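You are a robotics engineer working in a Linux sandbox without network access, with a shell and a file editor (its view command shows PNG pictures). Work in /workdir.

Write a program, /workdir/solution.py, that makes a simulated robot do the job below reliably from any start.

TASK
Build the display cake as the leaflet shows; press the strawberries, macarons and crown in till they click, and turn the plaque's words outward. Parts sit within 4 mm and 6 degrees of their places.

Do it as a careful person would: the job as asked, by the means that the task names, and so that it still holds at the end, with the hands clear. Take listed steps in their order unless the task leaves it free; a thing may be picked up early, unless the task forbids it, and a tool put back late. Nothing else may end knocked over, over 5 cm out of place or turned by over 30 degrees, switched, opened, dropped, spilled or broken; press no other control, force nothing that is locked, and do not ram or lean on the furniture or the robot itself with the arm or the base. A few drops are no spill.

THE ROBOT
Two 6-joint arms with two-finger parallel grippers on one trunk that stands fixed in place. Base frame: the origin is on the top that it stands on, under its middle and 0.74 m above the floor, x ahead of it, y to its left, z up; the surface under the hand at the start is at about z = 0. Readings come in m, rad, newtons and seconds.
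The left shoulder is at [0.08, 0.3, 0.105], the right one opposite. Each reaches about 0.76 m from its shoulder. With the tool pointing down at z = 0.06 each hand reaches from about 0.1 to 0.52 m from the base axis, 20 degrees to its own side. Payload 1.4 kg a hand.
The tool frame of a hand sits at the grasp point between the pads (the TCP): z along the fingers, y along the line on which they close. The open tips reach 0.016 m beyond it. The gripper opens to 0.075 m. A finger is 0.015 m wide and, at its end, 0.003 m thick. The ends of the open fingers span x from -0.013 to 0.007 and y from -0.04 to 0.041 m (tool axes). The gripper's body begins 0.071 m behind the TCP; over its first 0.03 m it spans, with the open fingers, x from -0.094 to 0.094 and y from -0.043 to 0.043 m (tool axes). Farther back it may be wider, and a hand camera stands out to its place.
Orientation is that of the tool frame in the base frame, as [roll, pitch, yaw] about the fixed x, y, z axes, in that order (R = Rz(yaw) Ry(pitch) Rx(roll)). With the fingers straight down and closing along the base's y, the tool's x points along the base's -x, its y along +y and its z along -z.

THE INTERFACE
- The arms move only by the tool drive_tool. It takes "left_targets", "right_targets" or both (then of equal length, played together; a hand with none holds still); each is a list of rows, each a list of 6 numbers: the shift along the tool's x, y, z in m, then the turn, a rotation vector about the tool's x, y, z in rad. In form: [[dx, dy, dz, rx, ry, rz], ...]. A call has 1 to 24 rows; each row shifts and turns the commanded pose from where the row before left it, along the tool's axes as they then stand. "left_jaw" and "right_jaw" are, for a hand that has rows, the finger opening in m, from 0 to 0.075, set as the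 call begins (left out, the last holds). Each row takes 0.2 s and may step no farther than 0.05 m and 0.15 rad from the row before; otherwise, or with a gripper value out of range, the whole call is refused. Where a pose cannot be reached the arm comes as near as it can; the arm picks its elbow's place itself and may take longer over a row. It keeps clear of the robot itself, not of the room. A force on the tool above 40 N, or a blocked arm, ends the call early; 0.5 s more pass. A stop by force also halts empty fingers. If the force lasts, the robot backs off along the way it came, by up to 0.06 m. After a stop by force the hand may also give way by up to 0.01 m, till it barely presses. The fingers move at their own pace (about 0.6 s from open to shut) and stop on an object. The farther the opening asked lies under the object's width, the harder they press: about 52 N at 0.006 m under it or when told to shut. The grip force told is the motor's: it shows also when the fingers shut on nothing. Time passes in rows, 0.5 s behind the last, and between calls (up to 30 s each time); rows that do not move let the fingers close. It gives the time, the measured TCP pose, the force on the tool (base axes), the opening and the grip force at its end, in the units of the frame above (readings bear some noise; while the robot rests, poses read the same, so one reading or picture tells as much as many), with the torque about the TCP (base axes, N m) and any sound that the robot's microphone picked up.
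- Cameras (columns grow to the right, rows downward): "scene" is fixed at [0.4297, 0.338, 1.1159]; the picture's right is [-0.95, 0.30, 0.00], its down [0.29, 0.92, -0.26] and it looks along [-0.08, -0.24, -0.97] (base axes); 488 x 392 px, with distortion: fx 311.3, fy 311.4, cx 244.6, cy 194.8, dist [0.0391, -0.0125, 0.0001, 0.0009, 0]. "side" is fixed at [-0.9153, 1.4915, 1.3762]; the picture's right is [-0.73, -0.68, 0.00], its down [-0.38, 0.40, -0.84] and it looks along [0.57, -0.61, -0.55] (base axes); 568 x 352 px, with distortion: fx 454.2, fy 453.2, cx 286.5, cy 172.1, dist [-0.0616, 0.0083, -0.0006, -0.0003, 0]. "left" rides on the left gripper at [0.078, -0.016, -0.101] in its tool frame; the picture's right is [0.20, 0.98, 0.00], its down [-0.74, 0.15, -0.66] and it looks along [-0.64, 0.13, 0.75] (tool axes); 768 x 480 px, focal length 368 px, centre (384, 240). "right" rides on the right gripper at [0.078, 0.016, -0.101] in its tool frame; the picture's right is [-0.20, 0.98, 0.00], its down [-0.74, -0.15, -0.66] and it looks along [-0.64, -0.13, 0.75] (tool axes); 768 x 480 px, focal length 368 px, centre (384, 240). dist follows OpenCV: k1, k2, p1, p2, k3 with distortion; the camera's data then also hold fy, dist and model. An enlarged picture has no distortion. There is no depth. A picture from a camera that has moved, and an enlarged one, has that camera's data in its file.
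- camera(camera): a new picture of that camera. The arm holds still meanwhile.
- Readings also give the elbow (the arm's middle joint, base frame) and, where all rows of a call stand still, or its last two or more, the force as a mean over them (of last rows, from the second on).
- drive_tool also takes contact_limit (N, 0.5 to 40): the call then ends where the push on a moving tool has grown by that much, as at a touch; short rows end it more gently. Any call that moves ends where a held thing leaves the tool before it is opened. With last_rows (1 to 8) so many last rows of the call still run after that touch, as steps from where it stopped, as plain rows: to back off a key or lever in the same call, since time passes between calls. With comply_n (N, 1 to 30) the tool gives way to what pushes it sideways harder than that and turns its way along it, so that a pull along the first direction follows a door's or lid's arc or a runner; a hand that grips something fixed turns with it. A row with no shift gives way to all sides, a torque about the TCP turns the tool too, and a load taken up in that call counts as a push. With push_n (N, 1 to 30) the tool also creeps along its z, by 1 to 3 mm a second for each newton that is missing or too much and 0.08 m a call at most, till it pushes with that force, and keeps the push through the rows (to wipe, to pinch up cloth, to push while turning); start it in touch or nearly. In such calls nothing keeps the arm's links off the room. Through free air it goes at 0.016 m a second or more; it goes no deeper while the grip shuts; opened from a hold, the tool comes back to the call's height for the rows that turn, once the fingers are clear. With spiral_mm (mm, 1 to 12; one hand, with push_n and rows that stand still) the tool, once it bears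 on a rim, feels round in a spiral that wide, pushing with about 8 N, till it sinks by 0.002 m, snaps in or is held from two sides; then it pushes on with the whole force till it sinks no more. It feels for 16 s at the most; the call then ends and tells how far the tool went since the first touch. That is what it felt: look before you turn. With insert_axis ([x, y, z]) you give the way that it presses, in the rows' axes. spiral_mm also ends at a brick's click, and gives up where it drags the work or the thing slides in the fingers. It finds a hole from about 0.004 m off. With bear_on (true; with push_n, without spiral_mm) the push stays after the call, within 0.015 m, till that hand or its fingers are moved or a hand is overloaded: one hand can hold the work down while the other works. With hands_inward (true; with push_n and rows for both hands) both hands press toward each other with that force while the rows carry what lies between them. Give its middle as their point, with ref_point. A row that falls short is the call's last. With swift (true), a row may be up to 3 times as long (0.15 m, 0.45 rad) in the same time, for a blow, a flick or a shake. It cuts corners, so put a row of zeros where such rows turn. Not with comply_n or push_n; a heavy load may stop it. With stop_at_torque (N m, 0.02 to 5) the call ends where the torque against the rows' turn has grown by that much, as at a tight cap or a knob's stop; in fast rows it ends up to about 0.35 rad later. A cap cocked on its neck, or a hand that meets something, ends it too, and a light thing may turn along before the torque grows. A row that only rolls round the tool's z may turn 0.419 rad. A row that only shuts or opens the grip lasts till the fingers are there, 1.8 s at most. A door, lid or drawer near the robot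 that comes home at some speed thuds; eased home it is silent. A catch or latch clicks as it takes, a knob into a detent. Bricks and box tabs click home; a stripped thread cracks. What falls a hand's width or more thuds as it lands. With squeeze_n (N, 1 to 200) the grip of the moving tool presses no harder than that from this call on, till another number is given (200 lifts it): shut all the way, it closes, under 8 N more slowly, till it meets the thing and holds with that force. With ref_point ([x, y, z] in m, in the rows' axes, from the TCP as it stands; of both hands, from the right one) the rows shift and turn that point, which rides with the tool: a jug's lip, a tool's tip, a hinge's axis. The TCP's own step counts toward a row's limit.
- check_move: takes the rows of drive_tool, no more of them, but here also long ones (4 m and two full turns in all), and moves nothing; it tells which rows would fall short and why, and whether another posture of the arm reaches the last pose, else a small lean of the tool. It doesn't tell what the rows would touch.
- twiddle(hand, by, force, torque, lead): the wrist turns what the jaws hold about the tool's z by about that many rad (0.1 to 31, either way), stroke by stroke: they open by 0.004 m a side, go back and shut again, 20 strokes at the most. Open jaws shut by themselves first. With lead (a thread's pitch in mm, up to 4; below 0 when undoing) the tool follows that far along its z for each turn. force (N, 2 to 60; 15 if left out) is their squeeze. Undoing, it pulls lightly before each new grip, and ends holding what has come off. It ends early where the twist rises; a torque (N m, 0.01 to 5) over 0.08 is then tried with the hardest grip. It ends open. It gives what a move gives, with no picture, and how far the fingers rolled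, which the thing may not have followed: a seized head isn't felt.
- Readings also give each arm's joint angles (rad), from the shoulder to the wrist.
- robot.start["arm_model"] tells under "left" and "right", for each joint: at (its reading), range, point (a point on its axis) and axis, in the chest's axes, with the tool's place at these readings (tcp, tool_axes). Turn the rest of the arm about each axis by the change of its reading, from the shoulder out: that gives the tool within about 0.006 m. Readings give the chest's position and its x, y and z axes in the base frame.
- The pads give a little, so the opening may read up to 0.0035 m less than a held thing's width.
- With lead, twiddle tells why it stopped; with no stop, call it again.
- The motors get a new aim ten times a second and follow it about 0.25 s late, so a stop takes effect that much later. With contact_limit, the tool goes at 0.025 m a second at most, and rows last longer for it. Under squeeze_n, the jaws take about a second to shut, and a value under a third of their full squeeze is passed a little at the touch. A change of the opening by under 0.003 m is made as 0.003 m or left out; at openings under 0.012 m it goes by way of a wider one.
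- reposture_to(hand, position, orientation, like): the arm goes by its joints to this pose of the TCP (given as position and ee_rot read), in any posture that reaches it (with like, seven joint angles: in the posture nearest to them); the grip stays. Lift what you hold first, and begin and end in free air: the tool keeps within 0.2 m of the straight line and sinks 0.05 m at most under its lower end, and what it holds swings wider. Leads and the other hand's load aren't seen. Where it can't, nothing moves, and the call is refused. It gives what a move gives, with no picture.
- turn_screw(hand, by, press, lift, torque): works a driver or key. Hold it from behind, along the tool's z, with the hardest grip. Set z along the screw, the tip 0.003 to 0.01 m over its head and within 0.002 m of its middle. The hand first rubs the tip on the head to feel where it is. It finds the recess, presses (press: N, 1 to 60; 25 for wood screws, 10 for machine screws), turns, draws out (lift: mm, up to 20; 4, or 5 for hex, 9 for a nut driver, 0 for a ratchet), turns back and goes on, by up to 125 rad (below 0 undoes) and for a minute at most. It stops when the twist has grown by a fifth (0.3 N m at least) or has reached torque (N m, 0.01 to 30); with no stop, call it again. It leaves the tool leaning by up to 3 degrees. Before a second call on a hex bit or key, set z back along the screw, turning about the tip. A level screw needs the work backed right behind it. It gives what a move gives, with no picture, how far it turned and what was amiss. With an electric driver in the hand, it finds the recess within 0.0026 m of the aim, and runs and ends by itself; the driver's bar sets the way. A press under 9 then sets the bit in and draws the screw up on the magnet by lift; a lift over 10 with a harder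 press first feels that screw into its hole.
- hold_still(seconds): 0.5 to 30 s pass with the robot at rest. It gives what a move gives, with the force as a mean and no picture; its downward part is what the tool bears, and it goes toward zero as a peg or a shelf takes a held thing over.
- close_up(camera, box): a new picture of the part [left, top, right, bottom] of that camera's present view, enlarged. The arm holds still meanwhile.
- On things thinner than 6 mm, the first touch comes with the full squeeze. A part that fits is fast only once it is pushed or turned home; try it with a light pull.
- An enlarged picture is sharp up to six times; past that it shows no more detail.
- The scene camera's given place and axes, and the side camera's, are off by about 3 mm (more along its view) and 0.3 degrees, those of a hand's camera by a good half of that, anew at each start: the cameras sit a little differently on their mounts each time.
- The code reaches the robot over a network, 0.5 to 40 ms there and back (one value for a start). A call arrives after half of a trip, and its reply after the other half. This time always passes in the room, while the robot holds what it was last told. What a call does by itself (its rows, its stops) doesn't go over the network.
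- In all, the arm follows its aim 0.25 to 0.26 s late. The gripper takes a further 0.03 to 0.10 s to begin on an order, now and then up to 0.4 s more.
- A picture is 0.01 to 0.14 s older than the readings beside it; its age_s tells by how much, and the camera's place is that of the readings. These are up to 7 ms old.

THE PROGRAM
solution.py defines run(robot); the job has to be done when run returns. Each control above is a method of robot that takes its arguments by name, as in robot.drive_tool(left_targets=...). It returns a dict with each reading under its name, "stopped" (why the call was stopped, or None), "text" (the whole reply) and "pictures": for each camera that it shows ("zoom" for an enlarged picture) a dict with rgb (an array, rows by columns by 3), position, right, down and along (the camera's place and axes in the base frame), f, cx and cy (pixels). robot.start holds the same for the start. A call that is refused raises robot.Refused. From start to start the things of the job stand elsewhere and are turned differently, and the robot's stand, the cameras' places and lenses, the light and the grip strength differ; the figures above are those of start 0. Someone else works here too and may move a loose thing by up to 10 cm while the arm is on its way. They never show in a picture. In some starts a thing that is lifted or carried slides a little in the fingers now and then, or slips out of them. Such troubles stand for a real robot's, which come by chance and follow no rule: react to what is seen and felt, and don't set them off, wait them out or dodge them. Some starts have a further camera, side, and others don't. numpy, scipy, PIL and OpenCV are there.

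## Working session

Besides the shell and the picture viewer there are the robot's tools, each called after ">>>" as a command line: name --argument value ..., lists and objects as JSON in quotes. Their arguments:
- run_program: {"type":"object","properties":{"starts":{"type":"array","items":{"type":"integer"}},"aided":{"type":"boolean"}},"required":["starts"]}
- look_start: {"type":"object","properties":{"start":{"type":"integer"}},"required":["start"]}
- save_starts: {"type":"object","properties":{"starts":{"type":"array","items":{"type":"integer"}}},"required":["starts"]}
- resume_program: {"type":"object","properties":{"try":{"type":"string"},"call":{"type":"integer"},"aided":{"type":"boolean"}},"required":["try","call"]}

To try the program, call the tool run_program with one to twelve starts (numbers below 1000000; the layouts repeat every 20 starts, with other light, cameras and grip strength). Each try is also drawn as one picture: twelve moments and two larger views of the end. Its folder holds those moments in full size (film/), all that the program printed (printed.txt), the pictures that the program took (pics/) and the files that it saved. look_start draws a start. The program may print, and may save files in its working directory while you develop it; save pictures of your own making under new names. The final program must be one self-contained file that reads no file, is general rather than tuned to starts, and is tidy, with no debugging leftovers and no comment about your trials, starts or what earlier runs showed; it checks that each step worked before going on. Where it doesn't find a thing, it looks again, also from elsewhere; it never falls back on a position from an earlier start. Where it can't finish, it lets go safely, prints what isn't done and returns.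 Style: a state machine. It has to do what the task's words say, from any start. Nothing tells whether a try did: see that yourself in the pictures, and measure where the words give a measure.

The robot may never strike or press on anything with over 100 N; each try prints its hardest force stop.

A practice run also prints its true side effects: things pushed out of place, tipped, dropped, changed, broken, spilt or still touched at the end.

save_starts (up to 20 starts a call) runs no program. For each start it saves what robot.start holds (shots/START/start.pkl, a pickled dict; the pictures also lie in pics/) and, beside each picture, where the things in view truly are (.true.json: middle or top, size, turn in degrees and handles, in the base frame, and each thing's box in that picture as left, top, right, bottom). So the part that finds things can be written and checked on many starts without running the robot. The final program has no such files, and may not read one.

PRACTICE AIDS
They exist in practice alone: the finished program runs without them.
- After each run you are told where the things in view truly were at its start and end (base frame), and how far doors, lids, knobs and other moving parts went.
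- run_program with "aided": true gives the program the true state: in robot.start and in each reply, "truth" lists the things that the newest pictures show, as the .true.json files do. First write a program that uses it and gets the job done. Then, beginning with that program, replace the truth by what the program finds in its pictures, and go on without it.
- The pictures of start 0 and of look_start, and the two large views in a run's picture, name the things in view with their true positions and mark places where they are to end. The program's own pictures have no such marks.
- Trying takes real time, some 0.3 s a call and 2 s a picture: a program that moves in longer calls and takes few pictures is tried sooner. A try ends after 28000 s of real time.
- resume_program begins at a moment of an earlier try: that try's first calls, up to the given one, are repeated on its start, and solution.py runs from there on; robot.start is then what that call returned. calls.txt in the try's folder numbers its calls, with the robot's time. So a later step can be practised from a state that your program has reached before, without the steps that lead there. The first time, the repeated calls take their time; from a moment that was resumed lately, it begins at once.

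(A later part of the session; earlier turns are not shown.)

```bash
cd /workdir && cat src/c_vision.py
```

```text
# ---------------------------------------------------------------- pictures

# Typical looks: colour, weight, then the mean and the spread of
# (log red/green, log blue/green, log brightness), all relative to white icing.
LOOKS = [
    (WHITE, 1.0, (0.0, 0.01, 0.0), (0.03, 0.035, 0.22)),
    (WHITE, 0.4, (0.04, -0.05, -0.4), (0.05, 0.07, 0.3)),
    (RED, 1.0, (1.05, -0.05, -0.85), (0.33, 0.11, 0.32)),
    (RED, 0.5, (1.15, -0.3, -1.25), (0.3, 0.17, 0.3)),
    (RED, 0.5, (1.2, 0.0, -1.9), (0.4, 0.15, 0.4)),
    (GREEN, 1.0, (-0.14, -0.52, -0.45), (0.055, 0.11, 0.32)),
    (GREEN, 0.6, (-0.08, -0.6, -1.3), (0.05, 0.14, 0.35)),
    (BLUE, 1.0, (-0.22, 0.25, -0.38), (0.09, 0.08, 0.27)),
    (PINK, 1.0, (0.52, 0.22, -0.45), (0.14, 0.07, 0.3)),
    (BROWN, 1.0, (0.29, -0.17, -1.25), (0.08, 0.08, 0.25)),
    (BROWN, 0.4, (0.35, -0.45, -1.75), (0.07, 0.17, 0.3)),
    (GOLD, 1.0, (0.19, -0.76, -0.6), (0.055, 0.11, 0.35)),
    (GOLD, 0.7, (0.26, -0.92, -0.95), (0.08, 0.22, 0.45)),
    (GOLD, 0.4, (0.45, -1.6, -1.2), (0.1, 0.35, 0.4)),
    (SPONGE, 0.7, (0.18, -0.5, -0.35), (0.045, 0.055, 0.25)),
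    (PLYWOOD, 1.5, (0.12, -0.22, -0.28), (0.03, 0.045, 0.25)),
    (TABLE, 1.5, (0.2, -0.29, -0.35), (0.035, 0.05, 0.25)),
    (DARK, 1.0, (0.02, 0.02, -1.15), (0.055, 0.07, 0.35)),
    (DARK, 0.5, (0.12, -0.15, -1.9), (0.12, 0.2, 0.4)),
    (UNKNOWN, 1.0, (0.0, 0.0, -0.8), (0.6, 0.6, 0.9)),
]


def colour_features(rgb, white):
    c = rgb / np.float32(white)
    c = np.log(np.where(rgb > 248, c.max(-1, keepdims=True), c) + np.float32(0.05))  # a clipped channel is the brightest
    return np.stack([c[..., 0] - c[..., 1], c[..., 2] - c[..., 1], c.mean(-1)], -1)


def colour_odds(rgb, white):
    """For each pixel, how probable each colour is."""
    features = colour_features(rgb, white)
    odds = np.full(features.shape[:-1] + (len(COLOURS),), 1e-12, np.float32)
    for colour, weight, mean, spread in LOOKS:
        z = (features - np.float32(mean)) / np.float32(spread)
        odds[..., colour] += weight / np.prod(spread) * np.exp(-0.5 * np.einsum("...k,...k", z, z))
    return odds / odds.sum(-1, keepdims=True)


def guess_white(rgb):
    pixels = np.reshape(rgb, (-1, 3))[::5].astype(float)
    return 0.95 * np.median(pixels[pixels.min(1) >= np.percentile(pixels.min(1), 96)], 0)


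def icing_white(view, cake):
    """The colour of the cake's icing in a view, allowing for clipped pixels; None if too little of it shows."""
    points = apply(cake, np.vstack([ring(r, 40, z=CAKE_TOP) for r in (8, 15, 53, 57, 95)]) / 1000)
    pixels = view.project(points[~view.hidden(points, [(CAKE, cake)])])
    if len(pixels) < 25:
        return None
    rgb = sample(view.rgb, pixels[None])[0] + 1
    rgb = rgb[rgb[:, 2] >= np.percentile(rgb[:, 2], 15)]
    unclipped = rgb[rgb.max(1) <= max(245, np.percentile(rgb.max(1), 10))]
    return np.median(unclipped / unclipped[:, 2:], 0) * np.median(rgb[:, 2])


def camera_pose(picture):
    axes = np.c_[picture["right"], picture["down"], picture["along"]]
    u, _, vt = np.linalg.svd(axes)
    return frame(u @ vt, picture["position"])


def sample(image, pixels):
    """Bilinear values of an image at an (n, m, 2) array of pixels."""
    pixels = np.asarray(pixels, np.float32)
    return cv2.remap(image, pixels[..., 0], pixels[..., 1], cv2.INTER_LINEAR, borderMode=cv2.BORDER_REPLICATE)


class View:
    """A picture and the pose of its camera.

    screens are the bodies of the camera's own hand; covered marks the pixels that other arms may hide.
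    """

    def __init__(self, picture, pose, white, screens=(), covered=None):
        self.rgb = np.asarray(picture["rgb"], np.float32)
        self.f, self.centre = picture["f"], np.array([picture["cx"], picture["cy"]]) - 0.5
        self.size = np.array(self.rgb.shape[1::-1])
        self.pose, self.white = pose, white
        self.covered = np.zeros(self.rgb.shape[:2], np.uint8) if covered is None else covered
        self._screens = [(shape, inverse(pose) @ T) for shape, T in screens]
        self._odds = None

    @property
    def screens(self):
        return [(shape, self.pose @ T) for shape, T in self._screens]

    @property
    def eye(self):
        return self.pose[:3, 3]

    @property
    def odds(self):
        if self._odds is None:
            self._odds = colour_odds(cv2.GaussianBlur(self.rgb, (0, 0), 0.6), self.white)
        return self._odds

    def depth(self, points):
        return (points - self.eye) @ self.pose[:3, 2]

    def cover(self, centres, radii):
        """Mark the pixels that spheres hide."""
        for pixel, depth, radius in zip(self.project(centres), self.depth(centres), radii):
            if depth > radius:
                cv2.circle(self.covered, tuple(int(k) for k in np.clip(pixel, -1e5, 1e5)), int(self.f * radius / depth), 1, -1)

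    def window(self, point, radius, count):
        """The picture within a radius (m) round a point, resampled to count pixels across."""
        scale = count * self.depth(point) / (2 * radius * self.f)
        corner = self.project(point) - count / 2 / scale
        warp = np.c_[scale * np.eye(2), -scale * corner]
        rgb = cv2.GaussianBlur(self.rgb, (0, 0), 0.3 / scale) if scale < 0.7 else self.rgb
        cx, cy = (self.centre - corner) * scale + 0.5
        picture = dict(rgb=cv2.warpAffine(rgb, warp, (count, count), borderMode=cv2.BORDER_REPLICATE), f=self.f * scale, cx=cx, cy=cy)
        covered = cv2.warpAffine(self.covered, warp, (count, count), flags=cv2.INTER_NEAREST, borderValue=1)
        return View(picture, self.pose, self.white, self.screens, covered)

    def project(self, points):
        local = (points - self.eye) @ self.pose[:3, :3]
        return local[..., :2] / np.maximum(local[..., 2:], 1e-3) * self.f + self.centre

    def rays(self, pixels):
        xy = (np.asarray(pixels, float) - self.centre) / self.f
        return unit(np.concatenate([xy, np.ones_like(xy[..., :1])], -1)) @ self.pose[:3, :3].T

    def on_level(self, pixels, z):
        rays = self.rays(pixels)
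        return self.eye + rays * (z - self.eye[2]) / np.minimum(rays[..., 2:], -1e-3)

    def shows(self, pixels, margin=0):
        inside = np.all((pixels >= margin) & (pixels <= self.size - 1 - margin), -1)
        u, v = (np.clip(pixels[..., k], 0, self.size[k] - 1).astype(int) for k in (0, 1))
        return inside & (self.covered[v, u] == 0)

    def paint(self, bodies):
        """The colour that each pixel would have if it showed the bodies, which are listed from back to front."""
        image = np.full(self.rgb.shape[:2], UNKNOWN, np.uint8)
        for shape, T in bodies:
            local = inverse(self.pose) @ T
            eye = apply(inverse(T), self.eye)
            order = np.abs(shape.piece_centres[:, 2] - eye[2]) + 0.01 * np.linalg.norm(shape.piece_centres - eye, axis=1)
            for index in np.argsort(-order):
                points = apply(local, shape.pieces[index][0])
                front, back = points[points[:, 2] > 0.02], points[points[:, 2] <= 0.02]
                if len(front) and len(back):
                    share = (front[:, None, 2:] - 0.02) / (front[:, None, 2:] - back[:, 2:])
                    front = np.vstack([front, (front[:, None] + share * (back - front[:, None])).reshape(-1, 3)])
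                if len(front):
                    pixels = np.clip(front[:, :2] / front[:, 2:] * self.f + self.centre, -3e4, 3e4)
                    hull = cv2.convexHull(np.rint(pixels * 16).astype(np.int32))
                    cv2.fillConvexPoly(image, hull, int(shape.colours[index]), cv2.LINE_8, 4)
        return image

    def first_hits(self, rays, bodies):
        """For each ray the body, piece and colour that it meets first (-1, -1, UNKNOWN for none), and how far."""
        nearest = np.full(len(rays), np.inf)
        body, piece, colour = np.full(len(rays), -1), np.full(len(rays), -1), np.full(len(rays), UNKNOWN)
        for index, (shape, T) in enumerate(bodies):
            offset = apply(T, shape.centre) - self.eye
            near = np.nonzero((rays @ offset) ** 2 > offset @ offset - shape.radius ** 2)[0]
            if not len(near):
                continue
            t, which = shape.cast(apply(inverse(T), self.eye), rays[near] @ T[:3, :3])
            won = t < nearest[near]
            hit = near[won]
            nearest[hit], body[hit], piece[hit], colour[hit] = t[won], index, which[won], shape.colours[which[won]]
        return body, piece, colour, nearest

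    def hidden(self, points, bodies=()):
        """Whether points lie outside the picture, or behind the robot or the bodies."""
        return ~self.shows(self.project(points)) | screened(self.eye, points, list(bodies) + self.screens)


def screened(eye, points, bodies):
    """Whether bodies stand between an eye and each of some points."""
    rays, distance = unit(points - eye), np.linalg.norm(points - eye, axis=1)
    return np.any([shape.cast(apply(inverse(T), eye), rays @ T[:3, :3])[0] < distance - 0.001 for shape, T in bodies], 0)


def outline(view, shape, pose, others=(), creases=False, most=500):
    """Visible edges of a shape: points in its frame, normals in the picture, and the colours inside and outside.

    With creases, edges that have the same colour on both sides are included.
    """
    to_eye = apply(inverse(pose), view.eye) - shape.edge_at
    facing = np.array([np.sum(normal * unit(to_eye), 1) for normal in (shape.edge_n1, shape.edge_n2)])
    edge = np.nonzero((facing[0] * facing[1] < 0) | (creases & shape.edge_sharp & (facing.min(0) > 0.15)))[0]
    edge = edge[view.shows(view.project(apply(pose, shape.edge_at[edge])), 4)]
    across = np.cross(shape.edge_step[edge], to_eye[edge])
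    length = view.f * np.linalg.norm(across, axis=1) / np.sum(to_eye[edge] ** 2, 1)
    pitch = max(length.sum() / most, 2.0)
    chosen = np.diff(np.floor(np.cumsum(length) / pitch), prepend=0) > 0
    edge, across = edge[chosen], unit(across[chosen])
    across *= np.where(np.sum(across * (shape.edge_n1[edge] + shape.edge_n2[edge]), 1) < 0, -1, 1)[:, None]
    across, rays = across @ pose[:3, :3].T, unit(-to_eye[edge]) @ pose[:3, :3].T
    probes = unit(np.vstack([rays + across * k / view.f for k in (-0.7, 1.5, -3.0, 4.0)]))
    bodies = [(shape, pose)] + list(others) + view.screens
    body, piece, colour, depth = (a.reshape(4, -1) for a in view.first_hits(probes, bodies))
    nearer = np.linalg.norm(to_eye[edge], axis=1) - depth
    keep = (body[0] == 0) & (piece[0] == shape.edge_piece[edge]) & ~((body[1:] > 0) & (nearer[1:] > 0.003)).any(0)
    folded = (facing.min(0)[edge] > 0) & (body[1] == 0) & (piece[1] == piece[0])
    keep &= (colour[0] != colour[1]) | (creases & (folded | (nearer[1] < -0.004)))
    normals = unit((across @ view.pose[:3, :3])[:, :2])
    return shape.edge_at[edge][keep], normals[keep], colour[0][keep], colour[1][keep]


def step_sizes(values, at, span):
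    """Along axis 1: the mean of span values before each index in at, less the mean of span values after it."""
    total = np.concatenate([np.zeros_like(values[:, :1]), np.cumsum(values, 1)], 1)
    return (total[:, at] - total[:, at - span] - total[:, at + span + 1] + total[:, at + 1]) / span


def find_edges(view, pixels, normals, inside, outside, reach):
    """Along each normal, the offset of the best edge, and its strength: up to 1 with the right colours, else 0.5."""
    if not len(pixels):
        return np.zeros(0), np.zeros(0)
    step = max(0.5, reach / 16)
    half, span = int(round(reach / step)), max(int(round(2.5 / step)), 2)
    along = np.arange(-half - span, half + span + 1) * step
    line = pixels[:, None] + along[:, None] * normals[:, None]
    tangent = normals[:, None, ::-1] * [1, -1]
    rgb = sum(sample(view.rgb, line + k * tangent) for k in (-1, 0, 1)) / 3
    odds = colour_odds(rgb, view.white)
    rows, at = np.arange(len(pixels)), np.arange(span, span + 2 * half + 1)
    inner, outer = odds[rows, :, inside], odds[rows, :, outside] * (outside != UNKNOWN)[:, None]
    drop = np.clip(step_sizes(inner - 0.5 * outer, at, span), -0.5, 1) * (inside != outside)[:, None]
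    jump = np.linalg.norm(step_sizes(rgb, at, span), axis=-1)
    score = 0.6 * drop * np.minimum(jump / 15, 1) + 0.5 * jump ** 2 / (jump ** 2 + 18 ** 2) * (jump + 60) / (jump + 90)
    best = np.argmax(score * (1 - 0.35 * (along[at] / reach) ** 2), 1)
    window = at[best][:, None] + np.arange(-span, span + 1)
    colours = rgb[rows[:, None], window]
    slope = np.maximum(np.einsum("nkc,nc->nk", np.diff(colours, axis=1), colours[:, -1] - colours[:, 0]), 0) ** 2 + 1e-9
    return np.sum(slope * (along[window][:, 1:] - step / 2), 1) / slope.sum(1), np.clip(score[rows, best], 0, 1)


class Fit:
    """A pose found in pictures, with its information matrix and the share of the outline that was seen there."""

    def __init__(self, pose, information, share, count):
        self.pose, self.information, self.share, self.count = pose, information, share, count


def fit_pose(views, shape, pose, others=(), reaches=(8, 4, 2.5), prior=None, spread=(0.02,) * 3 + (0.3,) * 3,
             creases=False):
    """Move a pose till the shape's outline lies on the colour edges of the views.

    The pose is drawn to prior (or to where it began) within spread: six deviations, or a weight matrix.
    """
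    prior = pose if prior is None else prior
    stiffness = np.diag(1 / np.square(spread)) if np.ndim(spread) == 1 else spread
    information, share, count = np.zeros((6, 6)), 0.0, 0
    for reach in reaches:
        matches = []
        for view in views:
            points, normals, inside, outside = outline(view, shape, pose, others, creases and reach < 5)
            pixels = view.project(apply(pose, points))
            offset, strength = find_edges(view, pixels, normals, inside, outside, reach)
            matches.append((view, points, normals, pixels + offset[:, None] * normals, strength, np.where(inside == outside, 0.25, 1)))
        count = sum(len(match[1]) for match in matches)
        if count < 8:
            return Fit(pose, np.zeros((6, 6)), 0.0, count)
        for scale in np.geomspace(reach / 2, max(reach / 5, 0.6), 4):
            information, gradient, seen = np.zeros((6, 6)), np.zeros(6), 0.0
            for view, points, normals, found, strength, due in matches:
                world = apply(pose, points)
                pixels = view.project(world)
                error = np.sum((found - pixels) * normals, 1)
                depth = view.depth(world)
                pull = np.c_[normals * view.f, -np.sum(normals * (pixels - view.centre), 1)] / depth[:, None]
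                pull = pull @ view.pose[:3, :3].T
                J = np.c_[pull, np.cross(world - pose[:3, 3], pull)]
                weight = np.where(strength > 0.08, strength, 0) / (1 + (error / scale) ** 2) ** 2 / (1 + scale ** 2)
                information += J.T @ (J * weight[:, None])
                gradient += J.T @ (weight * error)
                seen += np.sum(due * np.minimum(strength / (0.1 + 0.2 * due), 1) * (np.abs(error) < 1.2))
            pose = nudged(pose, np.linalg.solve(information + stiffness, gradient + stiffness @ difference(prior, pose)))
            share = seen / sum(match[-1].sum() for match in matches)
    return Fit(pose, information, share, count)


def best_shift(view, shape, pose, others=(), reach=60, rolls=(0.0,)):
    """Swing a pose about the camera, by up to reach pixels, to where its colours agree best with the picture."""
    corners = view.project(apply(pose, shape.points))
    low, high = np.maximum(corners.min(0), -reach), np.minimum(corners.max(0), view.size + reach)
    if np.any(high - low < 4):
        return pose
    pitch = max(np.sqrt(np.prod(high - low) / 6000), 1.0)
    pixels = np.stack(np.meshgrid(*(np.arange(a, b, pitch) for a, b in zip(low, high))), -1).reshape(-1, 2)
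    body, _, colour, _ = view.first_hits(view.rays(pixels), [(shape, pose)] + list(others))
    groups = [np.nonzero((body == 0) & (colour == c))[0] for c in set(shape.colours) - {DARK}]
    groups = [g[::max(len(g) // 100, 1)] for g in groups if len(g) > 5]
    if not groups:
        return pose
    weight = np.concatenate([np.full(len(g), min(1, len(g) / 40) / len(g)) for g in groups])
    pixels, colour = pixels[np.concatenate(groups)], colour[np.concatenate(groups)]
    step = max(reach / 15, 1.0)
    odds = ndimage.uniform_filter(view.odds, (int(step) | 1, int(step) | 1, 1))
    shifts = np.stack(np.meshgrid(*[np.arange(-15, 16) * step] * 2), -1).reshape(-1, 2)
    middle, best = pixels.mean(0), (-np.inf, None, None)
    for roll in rolls:
        moved = np.rint(middle + (pixels - middle) @ rot(2, roll)[:2, :2].T + shifts[:, None]).astype(int)
        u, v = np.clip(moved[..., 0], 0, view.size[0] - 1), np.clip(moved[..., 1], 0, view.size[1] - 1)
        score = np.where(view.shows(moved), odds[v, u, colour] + 0.2 * odds[v, u, DARK], 0.2) @ weight
        if score.max() > best[0]:
            best = (score.max(), shifts[score.argmax()], roll)
    before, after = view.rays(middle), view.rays(middle + best[1])
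    R = turn(after * best[2]) @ swing(before, after)
    return frame(R, view.eye - R @ view.eye) @ pose


def edge_grain(view, blur):
    """The direction across the edge at each pixel, as a complex number of twice that angle and of size up to 1."""
    level = cv2.GaussianBlur(np.log(view.rgb + 25), (0, 0), blur)
    slope = blur * (cv2.Sobel(level, -1, 1, 0, scale=1 / 8) + 1j * cv2.Sobel(level, -1, 0, 1, scale=1 / 8))
    return np.sum(slope ** 2, -1) / (np.sum(np.abs(slope) ** 2, -1) + 0.0013) * (view.covered == 0)


class Evidence:
    """What a view says for (+1) or against (-1) a part at each pixel, given the known bodies."""

    def __init__(self, view, ground, bodies):
        self.view, self.bodies = view, bodies
        bodies = sorted(bodies, key=lambda body: -np.linalg.norm(apply(body[1], body[0].centre) - view.eye))
        self.expected, standing = view.paint(ground + bodies), view.paint(bodies)
        screened = cv2.dilate(np.uint8(view.paint(view.screens) != UNKNOWN), np.ones((3, 3))) > 0
        agrees = np.take_along_axis(view.odds, standing[..., None], -1)[..., 0] * (standing != UNKNOWN)
        self.least = np.where(screened, -0.1, -1 + 0.7 * np.maximum(agrees, view.odds[..., DARK])).astype(np.float32)
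        self._maps = {}

    def of(self, colour):
        if colour not in self._maps:
            explained = cv2.dilate(np.uint8(self.expected == colour), np.ones((5, 5))) > 0
            marked = self.view.odds[..., WHITE] if colour in (BROWN, BLUE) else 0  # lettering and stripes
            votes = np.clip(2 * self.view.odds[..., colour] + marked - 1, self.least, np.where(explained, 0.1, 1))
            self._maps[colour] = np.float32(votes * (self.view.covered == 0))
        return self._maps[colour]

    def grain(self):
        return ndimage.gaussian_filter(edge_grain(self.view, 0.8), 0.8)

    def colours(self, kind, pose, reach=0):
        """For each shift by up to reach pixels, the votes within a part less those just outside it; and its area."""
        image = self.view.paint([(kind.shape, pose)])
        inside = np.uint8(image != UNKNOWN)
        near, far = (cv2.dilate(inside, cv2.getStructuringElement(cv2.MORPH_ELLIPSE, (k, k))) for k in (3, 9))
        x, y, width, height = cv2.boundingRect(far)
        scores, area = np.zeros((2 * reach + 1,) * 2), max(int(inside.sum()), 1)
        terms = [(self.of(colour), image == colour, 1 if colour == kind.colour else 1.5) for colour in set(np.unique(image)) - {UNKNOWN, DARK}]
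        terms += [(np.maximum(self.of(kind.colour), 0), far > near, -area / max(np.sum(far > near), 1))] * bool(width)
        for votes, mask, weight in terms:
            scores += weight * cv2.matchTemplate(np.pad(votes, reach)[y:y + height + 2 * reach, x:x + width + 2 * reach],
                                                 np.float32(mask[y:y + height, x:x + width]), cv2.TM_CCORR)
        return scores, area

    def edges(self, kind, pose, reach):
        """How well the picture's edges run along a part's outline, for each shift by up to reach pixels."""
        points, normals, _, _ = outline(self.view, kind.shape, pose, self.bodies, True, 120)
        u, v = np.rint(self.view.project(apply(pose, points))).astype(int).T
        windows = np.lib.stride_tricks.sliding_window_view(np.pad(self.grain, reach), (2 * reach + 1,) * 2)
        return np.tensordot((normals @ [1, -1j]) ** 2, windows[v, u], 1).real / (len(points) + 20)


def resting_poses(kind, place, level, tilts):
    """Every way, in coarse steps, in which a part can rest at some tilts on a level, with its middle over a place."""
    poses = []
    for tilt in tilts:
        if kind.period:
            turns = np.arange(0, kind.period, 0.17)
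        else:
            turns = np.linspace(0, 2 * np.pi, max(int(round(22 * np.sin(tilt))), 1), endpoint=False)
        for R in rot(2, turns) @ rot(1, tilt):
            lift = level - (kind.shape.points @ R[2]).min()
            poses.append(frame(R, np.r_[place[:2] - (R @ kind.shape.centre)[:2], lift]))
    return poses


def turned(kind, a, b):
    """The angle between two poses of a part, leaving out turns about the axis of a round one."""
    return np.linalg.norm(difference(a, b)[3:]) if kind.period else angle_between(a[:3, 2], b[:3, 2])


class Sighting:
    """A part's pose as seen in a view, with the shares of its outline and of its area that the view bears out."""

    def __init__(self, pose=None, share=0.0, quality=0.0):
        self.pose, self.share, self.quality = pose, share, quality

    def __bool__(self):
        return bool(self.quality > (-0.1 if self.share < 0.85 else -0.4) and self.share + min(self.quality, 0.6) / 2 > 0.72)

    @property
    def rank(self):
        return self.share * (1 + 1.3 * self.quality)

    @property
    def distinct(self):
        """Whether it is good enough for a part that wasn't expected there."""
        return self.quality > (0.3 if self.share < 0.8 else 0.1) and self.share + min(self.quality, 0.6) > 0.85


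def recognise(view, kind, poses, ground, bodies, spread, level=True, expected=None):
    """The best of several poses after fitting its outline; each may shift, level or across the view, within spread.

    The expected pose, where there is one, wins unless another is clearly better; the more so if that is turned far from it.
    """
    poses = [pose @ spin for pose in poses for spin in kind.spins]
    middle, reach = np.mean([apply(pose, kind.shape.centre) for pose in poses], 0), 1.7 * max(spread[:3])
    radius = 1.25 * kind.shape.radius + reach
    if view.depth(middle) < radius / 2:
        return Sighting()
    pitch = min(kind.shape.radius / 32, 0.001)
    evidence, steps = Evidence(view.window(middle, radius, int(2 * radius / pitch)), ground, bodies), int(reach / pitch)
    shifts = np.stack(np.meshgrid(*[np.arange(-steps, steps + 1)] * 2), -1).reshape(-1, 2)
    colours = [evidence.colours(kind, pose, steps) for pose in poses]
    usual_area, coarse = np.mean([area for _, area in colours]), []
    for pose, (votes, _) in zip(poses, colours):
        centre = apply(pose, kind.shape.centre)
        pixels = evidence.view.project(centre) + shifts
        moves = (evidence.view.on_level(pixels, centre[2]) if level
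                 else view.eye + evidence.view.rays(pixels) * np.linalg.norm(centre - view.eye)) - centre
        scores = (votes / usual_area + 1.5 * evidence.edges(kind, pose, steps)).ravel() - 0.03 * np.sum((moves / spread[:3]) ** 2, 1)
        coarse.append((scores.max(), shifted(pose, moves[scores.argmax()]), pose))
    coarse.sort(key=lambda entry: -entry[0])
    detail = max(2 / pitch, 20 / kind.drums[:, 0].max())
    fine = view.window(middle, radius, int(2 * radius * min(view.f / view.depth(middle), detail)))
    pixel, starts = fine.f / evidence.view.f, []
    for score, pose, prior in coarse:
        if score >= coarse[0][0] - 0.4 and len(starts) < 4 and all(
                turned(kind, pose, other) > 0.25 or np.linalg.norm((pose - other)[:3, 3]) > 0.008 for other, _, _ in starts):
            starts.append((pose, prior, max(3 * pixel, 4)))
    if expected is not None:
        starts.append((expected, min(poses, key=lambda pose: turned(kind, pose, expected)), max(2 * pixel, 4)))
    ranked = []
    for pose, prior, first_reach in starts:
        reaches = [*np.geomspace(first_reach, 2.5, int(2 * np.log(first_reach)) + 1), 2.5]
        favour = 0 if expected is None else 0.03 * (pose is expected) - 0.2 * (angle_between(pose[:3, 2], expected[:3, 2]) > 2)
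        weights = np.diag(1 / np.array(spread))
        if not kind.period:
            weights[3:, 3:] -= 0.9 * weights[3:, 3:] @ np.outer(pose[:3, 2], pose[:3, 2])
        fit = fit_pose([fine], kind.shape, pose, bodies, reaches, prior, weights.T @ weights, pixel > 1.2)
        votes, area = evidence.colours(kind, fit.pose)
        rank = fit.share * (1 + 1.3 * votes.max() / usual_area) + favour
        ranked.append((rank, Sighting(fit.pose, fit.share, votes.max() / area)))
    return max(ranked, key=lambda entry: entry[0])[1]


def values_at(view, image, points, unseen, *channel):
    """The values of an image where a view shows some points."""
    pixels = view.project(points)
    u, v = (np.clip(np.rint(pixels[..., k]), 0, view.size[k] - 1).astype(int) for k in (0, 1))
    return np.where(view.shows(pixels), image[(v, u, *channel)], unseen)


def best_level_pose(poses, score):
    return poses[np.argmax(np.concatenate([score(batch) for batch in np.array_split(poses, len(poses) // 2000 + 1)]))]


def cake_score(view, near):
    """A function that tells how well the cake's colours agree with a view, for poses about one that is near."""
    corners = view.project(apply(near, CAKE.points))
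    rays = view.rays(np.stack(np.meshgrid(*np.linspace(corners.min(0), corners.max(0), 45).T), -1).reshape(-1, 2))
    _, _, colour, depth = view.first_hits(rays, [(CAKE, near)])
    groups = [np.nonzero(colour == c)[0] for c in set(CAKE.colours)]
    groups = [g[::len(g) // 60 + 1] for g in groups if len(g) > 12]
    weight, chosen = np.concatenate([np.full(len(g), 1 / len(g)) for g in groups]), np.concatenate(groups)
    points = apply(inverse(near), view.eye + rays[chosen] * depth[chosen, None])
    return lambda poses: values_at(view, view.odds, apply(poses, points), 0.35, colour[chosen]) @ weight


def station_score(view, near, blur):
    """A function that tells how well a view, blurred by so many metres, shows the station's edges and holes at poses."""
    scale = view.f / view.depth(near[:3, 3])
    view = View(dict(rgb=cv2.resize(view.rgb, None, fx=2, fy=2), f=2 * view.f, cx=2 * view.centre[0] + 1, cy=2 * view.centre[1] + 1),
                view.pose, view.white, covered=cv2.resize(view.covered, None, fx=2, fy=2))
    grain = ndimage.gaussian_filter(edge_grain(view, 1.6), 2 * scale * blur)
    level = np.log(view.rgb.mean(-1) + 10)
    darkness = np.minimum(ndimage.gaussian_filter(level, 0.012 * scale) - ndimage.gaussian_filter(level, 0.006 * scale), 0.3)
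    edges = np.abs(STATION.edge_n1[:, 2] + STATION.edge_n2[:, 2] - 0.9) < 0.6
    points = STATION.edge_at[edges]
    along = unit(view.project(apply(near, points + 0.1 * STATION.edge_step[edges])) - view.project(apply(near, points)))
    holes = np.array([(*at, top) for at, _, top in BOSSES if at not in CANDLE_BOSSES]) / 1000
    return lambda poses: (-(values_at(view, grain, apply(poses, points), 0) @ (along @ [1, -1j]) ** 2).real
                          + 0.02 / blur * values_at(view, darkness, apply(poses, holes), 0).sum(1))


def level_poses(x, y, yaw):
    x, y, yaw = (a.ravel() for a in np.meshgrid(x, y, yaw))
    return frame(rot(2, yaw), np.c_[x, y, 0 * x])
```

```bash
cd /workdir && cat src/d_world.py
```

```text
# ---------------------------------------------------------------- what is known of the table

class Solid:
    """An obstacle: a box with half sizes (x, y, z) or a drum with (radius, half height), round a pose."""

    def __init__(self, pose, half, owner=None):
        self.local, self.half, self.owner = inverse(pose), np.array(half, float), owner
        extent = np.abs(pose[:3, :3]) @ (self.half if len(half) == 3 else self.half[[0, 0, 1]])
        self.low, self.high = pose[:3, 3] - extent, pose[:3, 3] + extent

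    def distance(self, points):
        p = apply(self.local, points)
        if len(self.half) == 2:
            p = np.c_[np.hypot(p[:, 0], p[:, 1]), p[:, 2]]
        d = np.abs(p) - self.half
        return np.linalg.norm(np.maximum(d, 0), axis=1) + np.minimum(d.max(1), 0)


def slab(pose, x, y, z, owner=None):
    """A box obstacle from its extent, in millimetres, in a frame."""
    bounds = np.array([x, y, z]) / 1000
    return Solid(pose @ frame(p=bounds.mean(1)), np.ptp(bounds, axis=1) / 2, owner)


def post(pose, at, radius, low, high, owner=None):
    """An upright drum obstacle, in millimetres, in a frame."""
    return Solid(pose @ frame(p=np.array([at[0], at[1], (low + high) / 2]) / 1000), (radius / 1000, (high - low) / 2000), owner)


def rod(a, b, radius):
    a, b = np.array(a), np.array(b)
    return Solid(axis_frame((a + b) / 2, b - a), (radius, np.linalg.norm(b - a) / 2))


def robot_solids():
    base = np.eye(4)
    solids = [post(base, (0, 0), 58, 0, 50), post(base, (0, 0), 45, 50, 125), rod((0, 0, 0.09), (-0.19, 0, 0.6), 0.035)]
    for y in (300, -300):
        solids += [slab(base, (20, 100), (y - 105, y + 105), (0, 8)), post(base, (60, y), 45, 0, 60)]
    return solids


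def station_solids(pose):
    solids = [slab(pose, (-600, 700), (-900, 900), (-300, 0))]
    solids += [slab(pose, (-166, 114), sorted((160 * s, 420 * s)), (0, BOARD_TOP)) for s in (1, -1)]
    solids += [post(pose, at, radius, 0, top) for at, radius, top in BOSSES]
    x, y = PLAQUE_RACK
    return solids + [
        slab(pose, (x - 8, x + 8), (y - 22, y + 22), (0, RACK_TOP)),
        slab(pose @ frame(rot(1, np.radians(29.5)), [0.133, 0, 0]), (0, 200), (95, 525), (-20, 315)),  # leaflet
        slab(pose, (132, 335), (-186, 85), (0, 88)), slab(pose, (118, 335), (-172, 71), (0, 88)),  # carton
        post(pose, (132, -172), 14, 0, 88), post(pose, (132, 71), 14, 0, 88), slab(pose, (145, 320), (-130, 55), (0, 125)),
        slab(pose, (210, 320), (-450, -205), (0, 45)), slab(pose, (168, 210), (-445, -345), (0, 28), "cloth"),
        slab(pose, (178, 210), (-345, -305), (0, 8), "cloth"),
        slab(pose, (-900, 400), (-1200, -538), (0, 118)), slab(pose, (-250, 400), (-1200, -585), (0, 190)),  # counter
        slab(pose, (60, 400), (-1200, -575), (0, 420)), slab(pose, (335, 700), (-1200, -350), (0, 1000))]  # wall


def cake_solids(pose):
    solids = [slab(pose, (-160, 110), (-120, 120), (0, 8)), post(pose, (0, 0), 100, 0, CAKE_TOP, "cake"),
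              slab(pose, (HOLDER_X - 8, HOLDER_X + 8), (-33, 33), (0, HOLDER_TOP), "cake")]
    solids += [post(pose, at, 13, 0, ROSETTE_TOP, "cake") for at in np.vstack([CHOCOLATE_ROSETTES, CREAM_ROSETTES])]
    return solids + [post(pose, at, 10.5, 0, SOCKET_TOP, "cake") for at in GOLD_SOCKETS]


def clearance(centres, radii, solids, enough=0.03):
    """For sets of spheres (..., n, 3): the least gap of each set to the solids, counted up to enough."""
    points = centres.reshape(-1, 3)
    r = np.broadcast_to(radii, centres.shape[:-1]).ravel()
    gaps = np.full(len(points), enough)
    low, high = (points - (r + enough)[:, None]).T.copy(), (points + (r + enough)[:, None]).T.copy()
    if len(points):
        least, most = low.min(1), high.max(1)
        for solid in solids:
            if np.all(solid.low < most) and np.all(solid.high > least):
                near = np.nonzero((low[2] < solid.high[2]) & (low[1] < solid.high[1]) & (high[1] > solid.low[1])
                                  & (low[0] < solid.high[0]) & (high[0] > solid.low[0]))[0]
                if len(near):
                    gaps[near] = np.minimum(gaps[near], solid.distance(points[near]) - r[near])
    return gaps.reshape(centres.shape[:-1]).min(-1)


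def part_solids(kind, pose, owner=None):
    if kind is PLAQUE:
        return [slab(pose, (-3, 3), (-28, 28), (0, 40), owner)]
    solids = [post(pose, (0, 0), *(1000 * d), owner) for d in kind.drums]
    if kind is TIER:
        solids += [post(pose, at, 9, TIER_TOP, PINK_TOP, owner) for at in PINK_ROSETTES]
    return solids


class Part:
    """A part on the table, in a hand (holder) or in its seat on the cake (seat)."""

    def __init__(self, kind, pose):
        self.kind, self.pose, self.seat, self.holder = kind, pose, None, None
        self.failures, self.words_known = 0, kind is not PLAQUE

    @property
    def middle(self):
        return apply(self.pose, self.kind.shape.centre)

    @property
    def loose(self):
        return self.seat is None and self.holder is None


class Seat:
    """A place on the cake, the part that is in it, and whether that has clicked home.

    looks: how many more tries are due to see the part in it; none once it has been seen.
    """

    def __init__(self, kind, x, y, z):
        self.kind, self.local = kind, frame(p=np.array([x, y, z]) / 1000)
        self.part, self.clicked, self.looks, self.tried, self.given_up = None, False, 0, False, False

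    @property
    def done(self):
        return self.part is not None and (self.clicked or not (self.kind.clicks or self.looks))


class World:
    """The station, the cake with its seats, and the parts, in the base frame."""

    def __init__(self):
        self.station, self.cake, self.parts = None, None, []
        self.seats = [Seat(*entry) for entry in SEATS]

    def move_cake(self, pose):
        """The cake stands level on the table, under this pose; what is seated goes with it."""
        self.cake = frame(rot(2, yaw_of(pose)), pose[:3, 3] * [1, 1, 0])
        for part in self.parts:
            if part.seat is not None:
                part.pose = self.cake @ part.seat.local

    def fill(self, seat, part):
        seat.part, seat.looks, part.seat, part.pose = part, 3, seat, self.cake @ seat.local

    def unseat(self, part):
        """A part counts as loose again, where it is."""
        part.seat.part, part.seat.clicked = None, False
        part.seat, part.words_known = None, part.kind is not PLAQUE

    def forget(self, part):
        """A part isn't where it was thought to be, nor is what it carried."""
        for other in [other for other in self.parts if part.kind is TIER and other.seat and other.kind in (CROWN, CANDLE)]:
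            self.forget(other)
        if part.seat is not None:
            self.unseat(part)
        self.parts.remove(part)

    def ground(self):
        return [(STATION, self.station)]

    def bodies(self, without=None):
        parts = [(part.kind.shape, part.pose) for part in self.parts if part is not without and not part.holder]
        return [(CAKE, self.cake), (RACKS, self.station)] + parts

    def solids(self, without=()):
        solids = robot_solids() + station_solids(self.station) + cake_solids(self.cake)
        solids += [solid for part in self.parts if not part.holder for solid in part_solids(part.kind, part.pose, part)]
        return [solid for solid in solids if not any(solid.owner is w or solid.owner == w for w in without)]

    def levels(self, points):
        """The height of the flat top under each point; NaN off the table and where the fixed things stand."""
        x, y = (1000 * apply(inverse(self.station), points)[..., k] for k in (0, 1))
        u, v = (1000 * apply(inverse(self.cake), points)[..., k] for k in (0, 1))
        level = np.where((np.abs(x + 26) < 140) & (np.abs(np.abs(y) - 290) < 130), BOARD_TOP, 0.0)
        level = np.where((np.abs(u + 25) < 135) & (np.abs(v) < 120), 8.0, level)
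        level = np.where(np.hypot(u, v) < 100, CAKE_TOP, level)
        if any(part.kind is TIER and part.seat for part in self.parts):
            level = np.where(np.hypot(u, v) < 50, TIER_FOOT + TIER_TOP, level)
        outside = (np.abs(y) > 525) | (points[..., 0] < 0.0) | (x > np.where(y > -190, 135, 330))
        return np.where(outside, np.nan, level) / 1000

    def rack_poses(self, kind):
        places = {CANDLE: CANDLE_BOSSES, PLAQUE: [PLAQUE_RACK]}.get(kind, [])
        return [self.station @ frame(p=np.array([x, y, BOARD_TOP]) / 1000) for x, y in places]

    def find_in_racks(self, views):
        """Add the thin parts, which show little from above, wherever no view speaks against one in its rack."""
        for part in [Part(kind, pose) for kind in KINDS for pose in self.rack_poses(kind)]:
            if not any(self.contradicts(view, part, 0.6) for view in views):
                self.parts.append(part)

    def find_parts(self, view, kind):
        """Look through a view for parts of a kind that aren't known yet, in the seats tried and loose, and add them."""
        for seat in self.seats:
            if seat.kind is kind and seat.tried and seat.part is None and self.missing(kind):
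                if self.in_seat(view, seat):
                    self.parts.append(Part(kind, None))
                    self.fill(seat, self.parts[-1])
        if self.missing(kind):
            votes = Evidence(view, self.ground(), self.bodies()).of(kind.colour).copy()
            for _ in range(8):
                sighting = self.next_sighting(view, kind, votes) if self.missing(kind) else None
                if sighting is None:
                    break
                if sighting.distinct:
                    self.parts.append(Part(kind, sighting.pose))

    def in_seat(self, view, seat):
        """Whether a view shows a part upright in a seat."""
        kind, pose = seat.kind, self.cake @ seat.local
        poses = pose @ frame(rot(0, np.array([0, -0.15, 0.15] if kind is PLAQUE else [0.0])))
        sighting = recognise(view, kind, poses, self.ground(), self.bodies(seat.part), (0.002,) * 3 + (0.04,) * 3, False, pose)
        off = difference(sighting.pose, pose) if sighting else np.ones(6)
        return np.linalg.norm(off[:3]) < 0.005 and np.linalg.norm(off[3:5]) < 0.1

    def contradicts(self, view, part, strength=0.3):
        """Whether a view shows that a part isn't where it is thought to be."""
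        kind, bodies = part.kind, self.bodies(part)
        if view.depth(part.middle) < 0.05 or view.hidden(around(part.middle, kind.shape.radius / 2), bodies).mean() > 0.4:
            return False
        window = view.window(part.middle, 1.25 * kind.shape.radius + 0.004, 90)
        votes, area = Evidence(window, self.ground(), bodies).colours(kind, part.pose, 3)
        return votes.max() < -strength * area

    def missing(self, kind):
        return kind.count - sum(part.kind is kind for part in self.parts)

    def resting_near(self, view, kind, pixel):
        """The coarse poses at rest of a part whose middle shows at a pixel."""
        poses = resting_poses(kind, np.zeros(3), 0.0, kind.rests)
        centres = np.array([apply(pose, kind.shape.centre) for pose in poses])
        found = [pose for pose in self.rack_poses(kind)
                 if np.linalg.norm(np.cross(view.rays(pixel), apply(pose, kind.shape.centre) - view.eye)) < 0.02]
        for level in np.array([0, BOARD_TOP, CAKE_TOP, TIER_FOOT + TIER_TOP]) / 1000:
            places = np.array([view.on_level(pixel, level + centre[2]) for centre in centres])
            fits = np.abs(self.levels(places[:, None] + ring(0.008, 6)) - level) < 0.003
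            found += [shifted(pose, place - centre) for pose, place, centre, ok in zip(poses, places, centres, fits.any(1)) if ok]
        return found

    def grounded(self, view, kind, pose):
        """A part's pose, drawn along the line of sight out of a top that it would be sunk into."""
        points, ray = apply(pose, kind.shape.points), view.eye - pose[:3, 3]
        sunk = np.percentile(np.nan_to_num(self.levels(points)) - points[:, 2], 97)
        return shifted(pose, ray * sunk / ray[2]) if 0.004 < sunk < 0.012 else pose

    def next_sighting(self, view, kind, votes):
        """Examine the largest patch of the kind's colour in the votes, and strike it out of them."""
        rows, columns = np.nonzero(votes > 0.3)
        places = view.on_level(np.c_[columns, rows], 0.025)
        keep = np.isfinite(self.levels(places)) | (np.linalg.norm(places - self.cake[:3, 3], axis=1) < 0.14)
        if kind is CANDLE:
            keep &= apply(inverse(self.station), places)[:, 0] < 0.14
        rows, columns = rows[keep], columns[keep]
        if not len(rows):
            return None
        scale = view.f / np.median(view.depth(places[keep]))
        mask = np.zeros(votes.shape, np.float32)
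        mask[rows, columns] = 1
        density = cv2.GaussianBlur(mask, (0, 0), 0.45 * kind.shape.radius * scale)
        pixel = np.array(np.unravel_index(density.argmax(), density.shape)[::-1])
        near = np.hypot(columns - pixel[0], rows - pixel[1]) < 0.8 * kind.shape.radius * scale
        if near.sum() < 15e-6 * scale ** 2:
            return None
        votes[rows[near], columns[near]] = 0
        poses = self.resting_near(view, kind, pixel)
        spread = resting(kind, 0.33 * kind.shape.radius)
        sighting = recognise(view, kind, poses, self.ground(), self.bodies(), spread) if poses else Sighting()
        if sighting.distinct:
            sighting.pose = self.grounded(view, kind, sighting.pose)
            votes[cv2.dilate(np.uint8(view.paint([(kind.shape, sighting.pose)]) != UNKNOWN), np.ones((5, 5))) > 0] = 0
        return sighting


def resting(kind, shift=0.007):
    """How far a part that rests on the table may lie from a coarse guess."""
    return (shift, shift) + ((0.0005, 0.005, 0.005, 0.2) if kind in (TIER, PLAQUE) else (0.002, 0.15, 0.15, 0.2))
```

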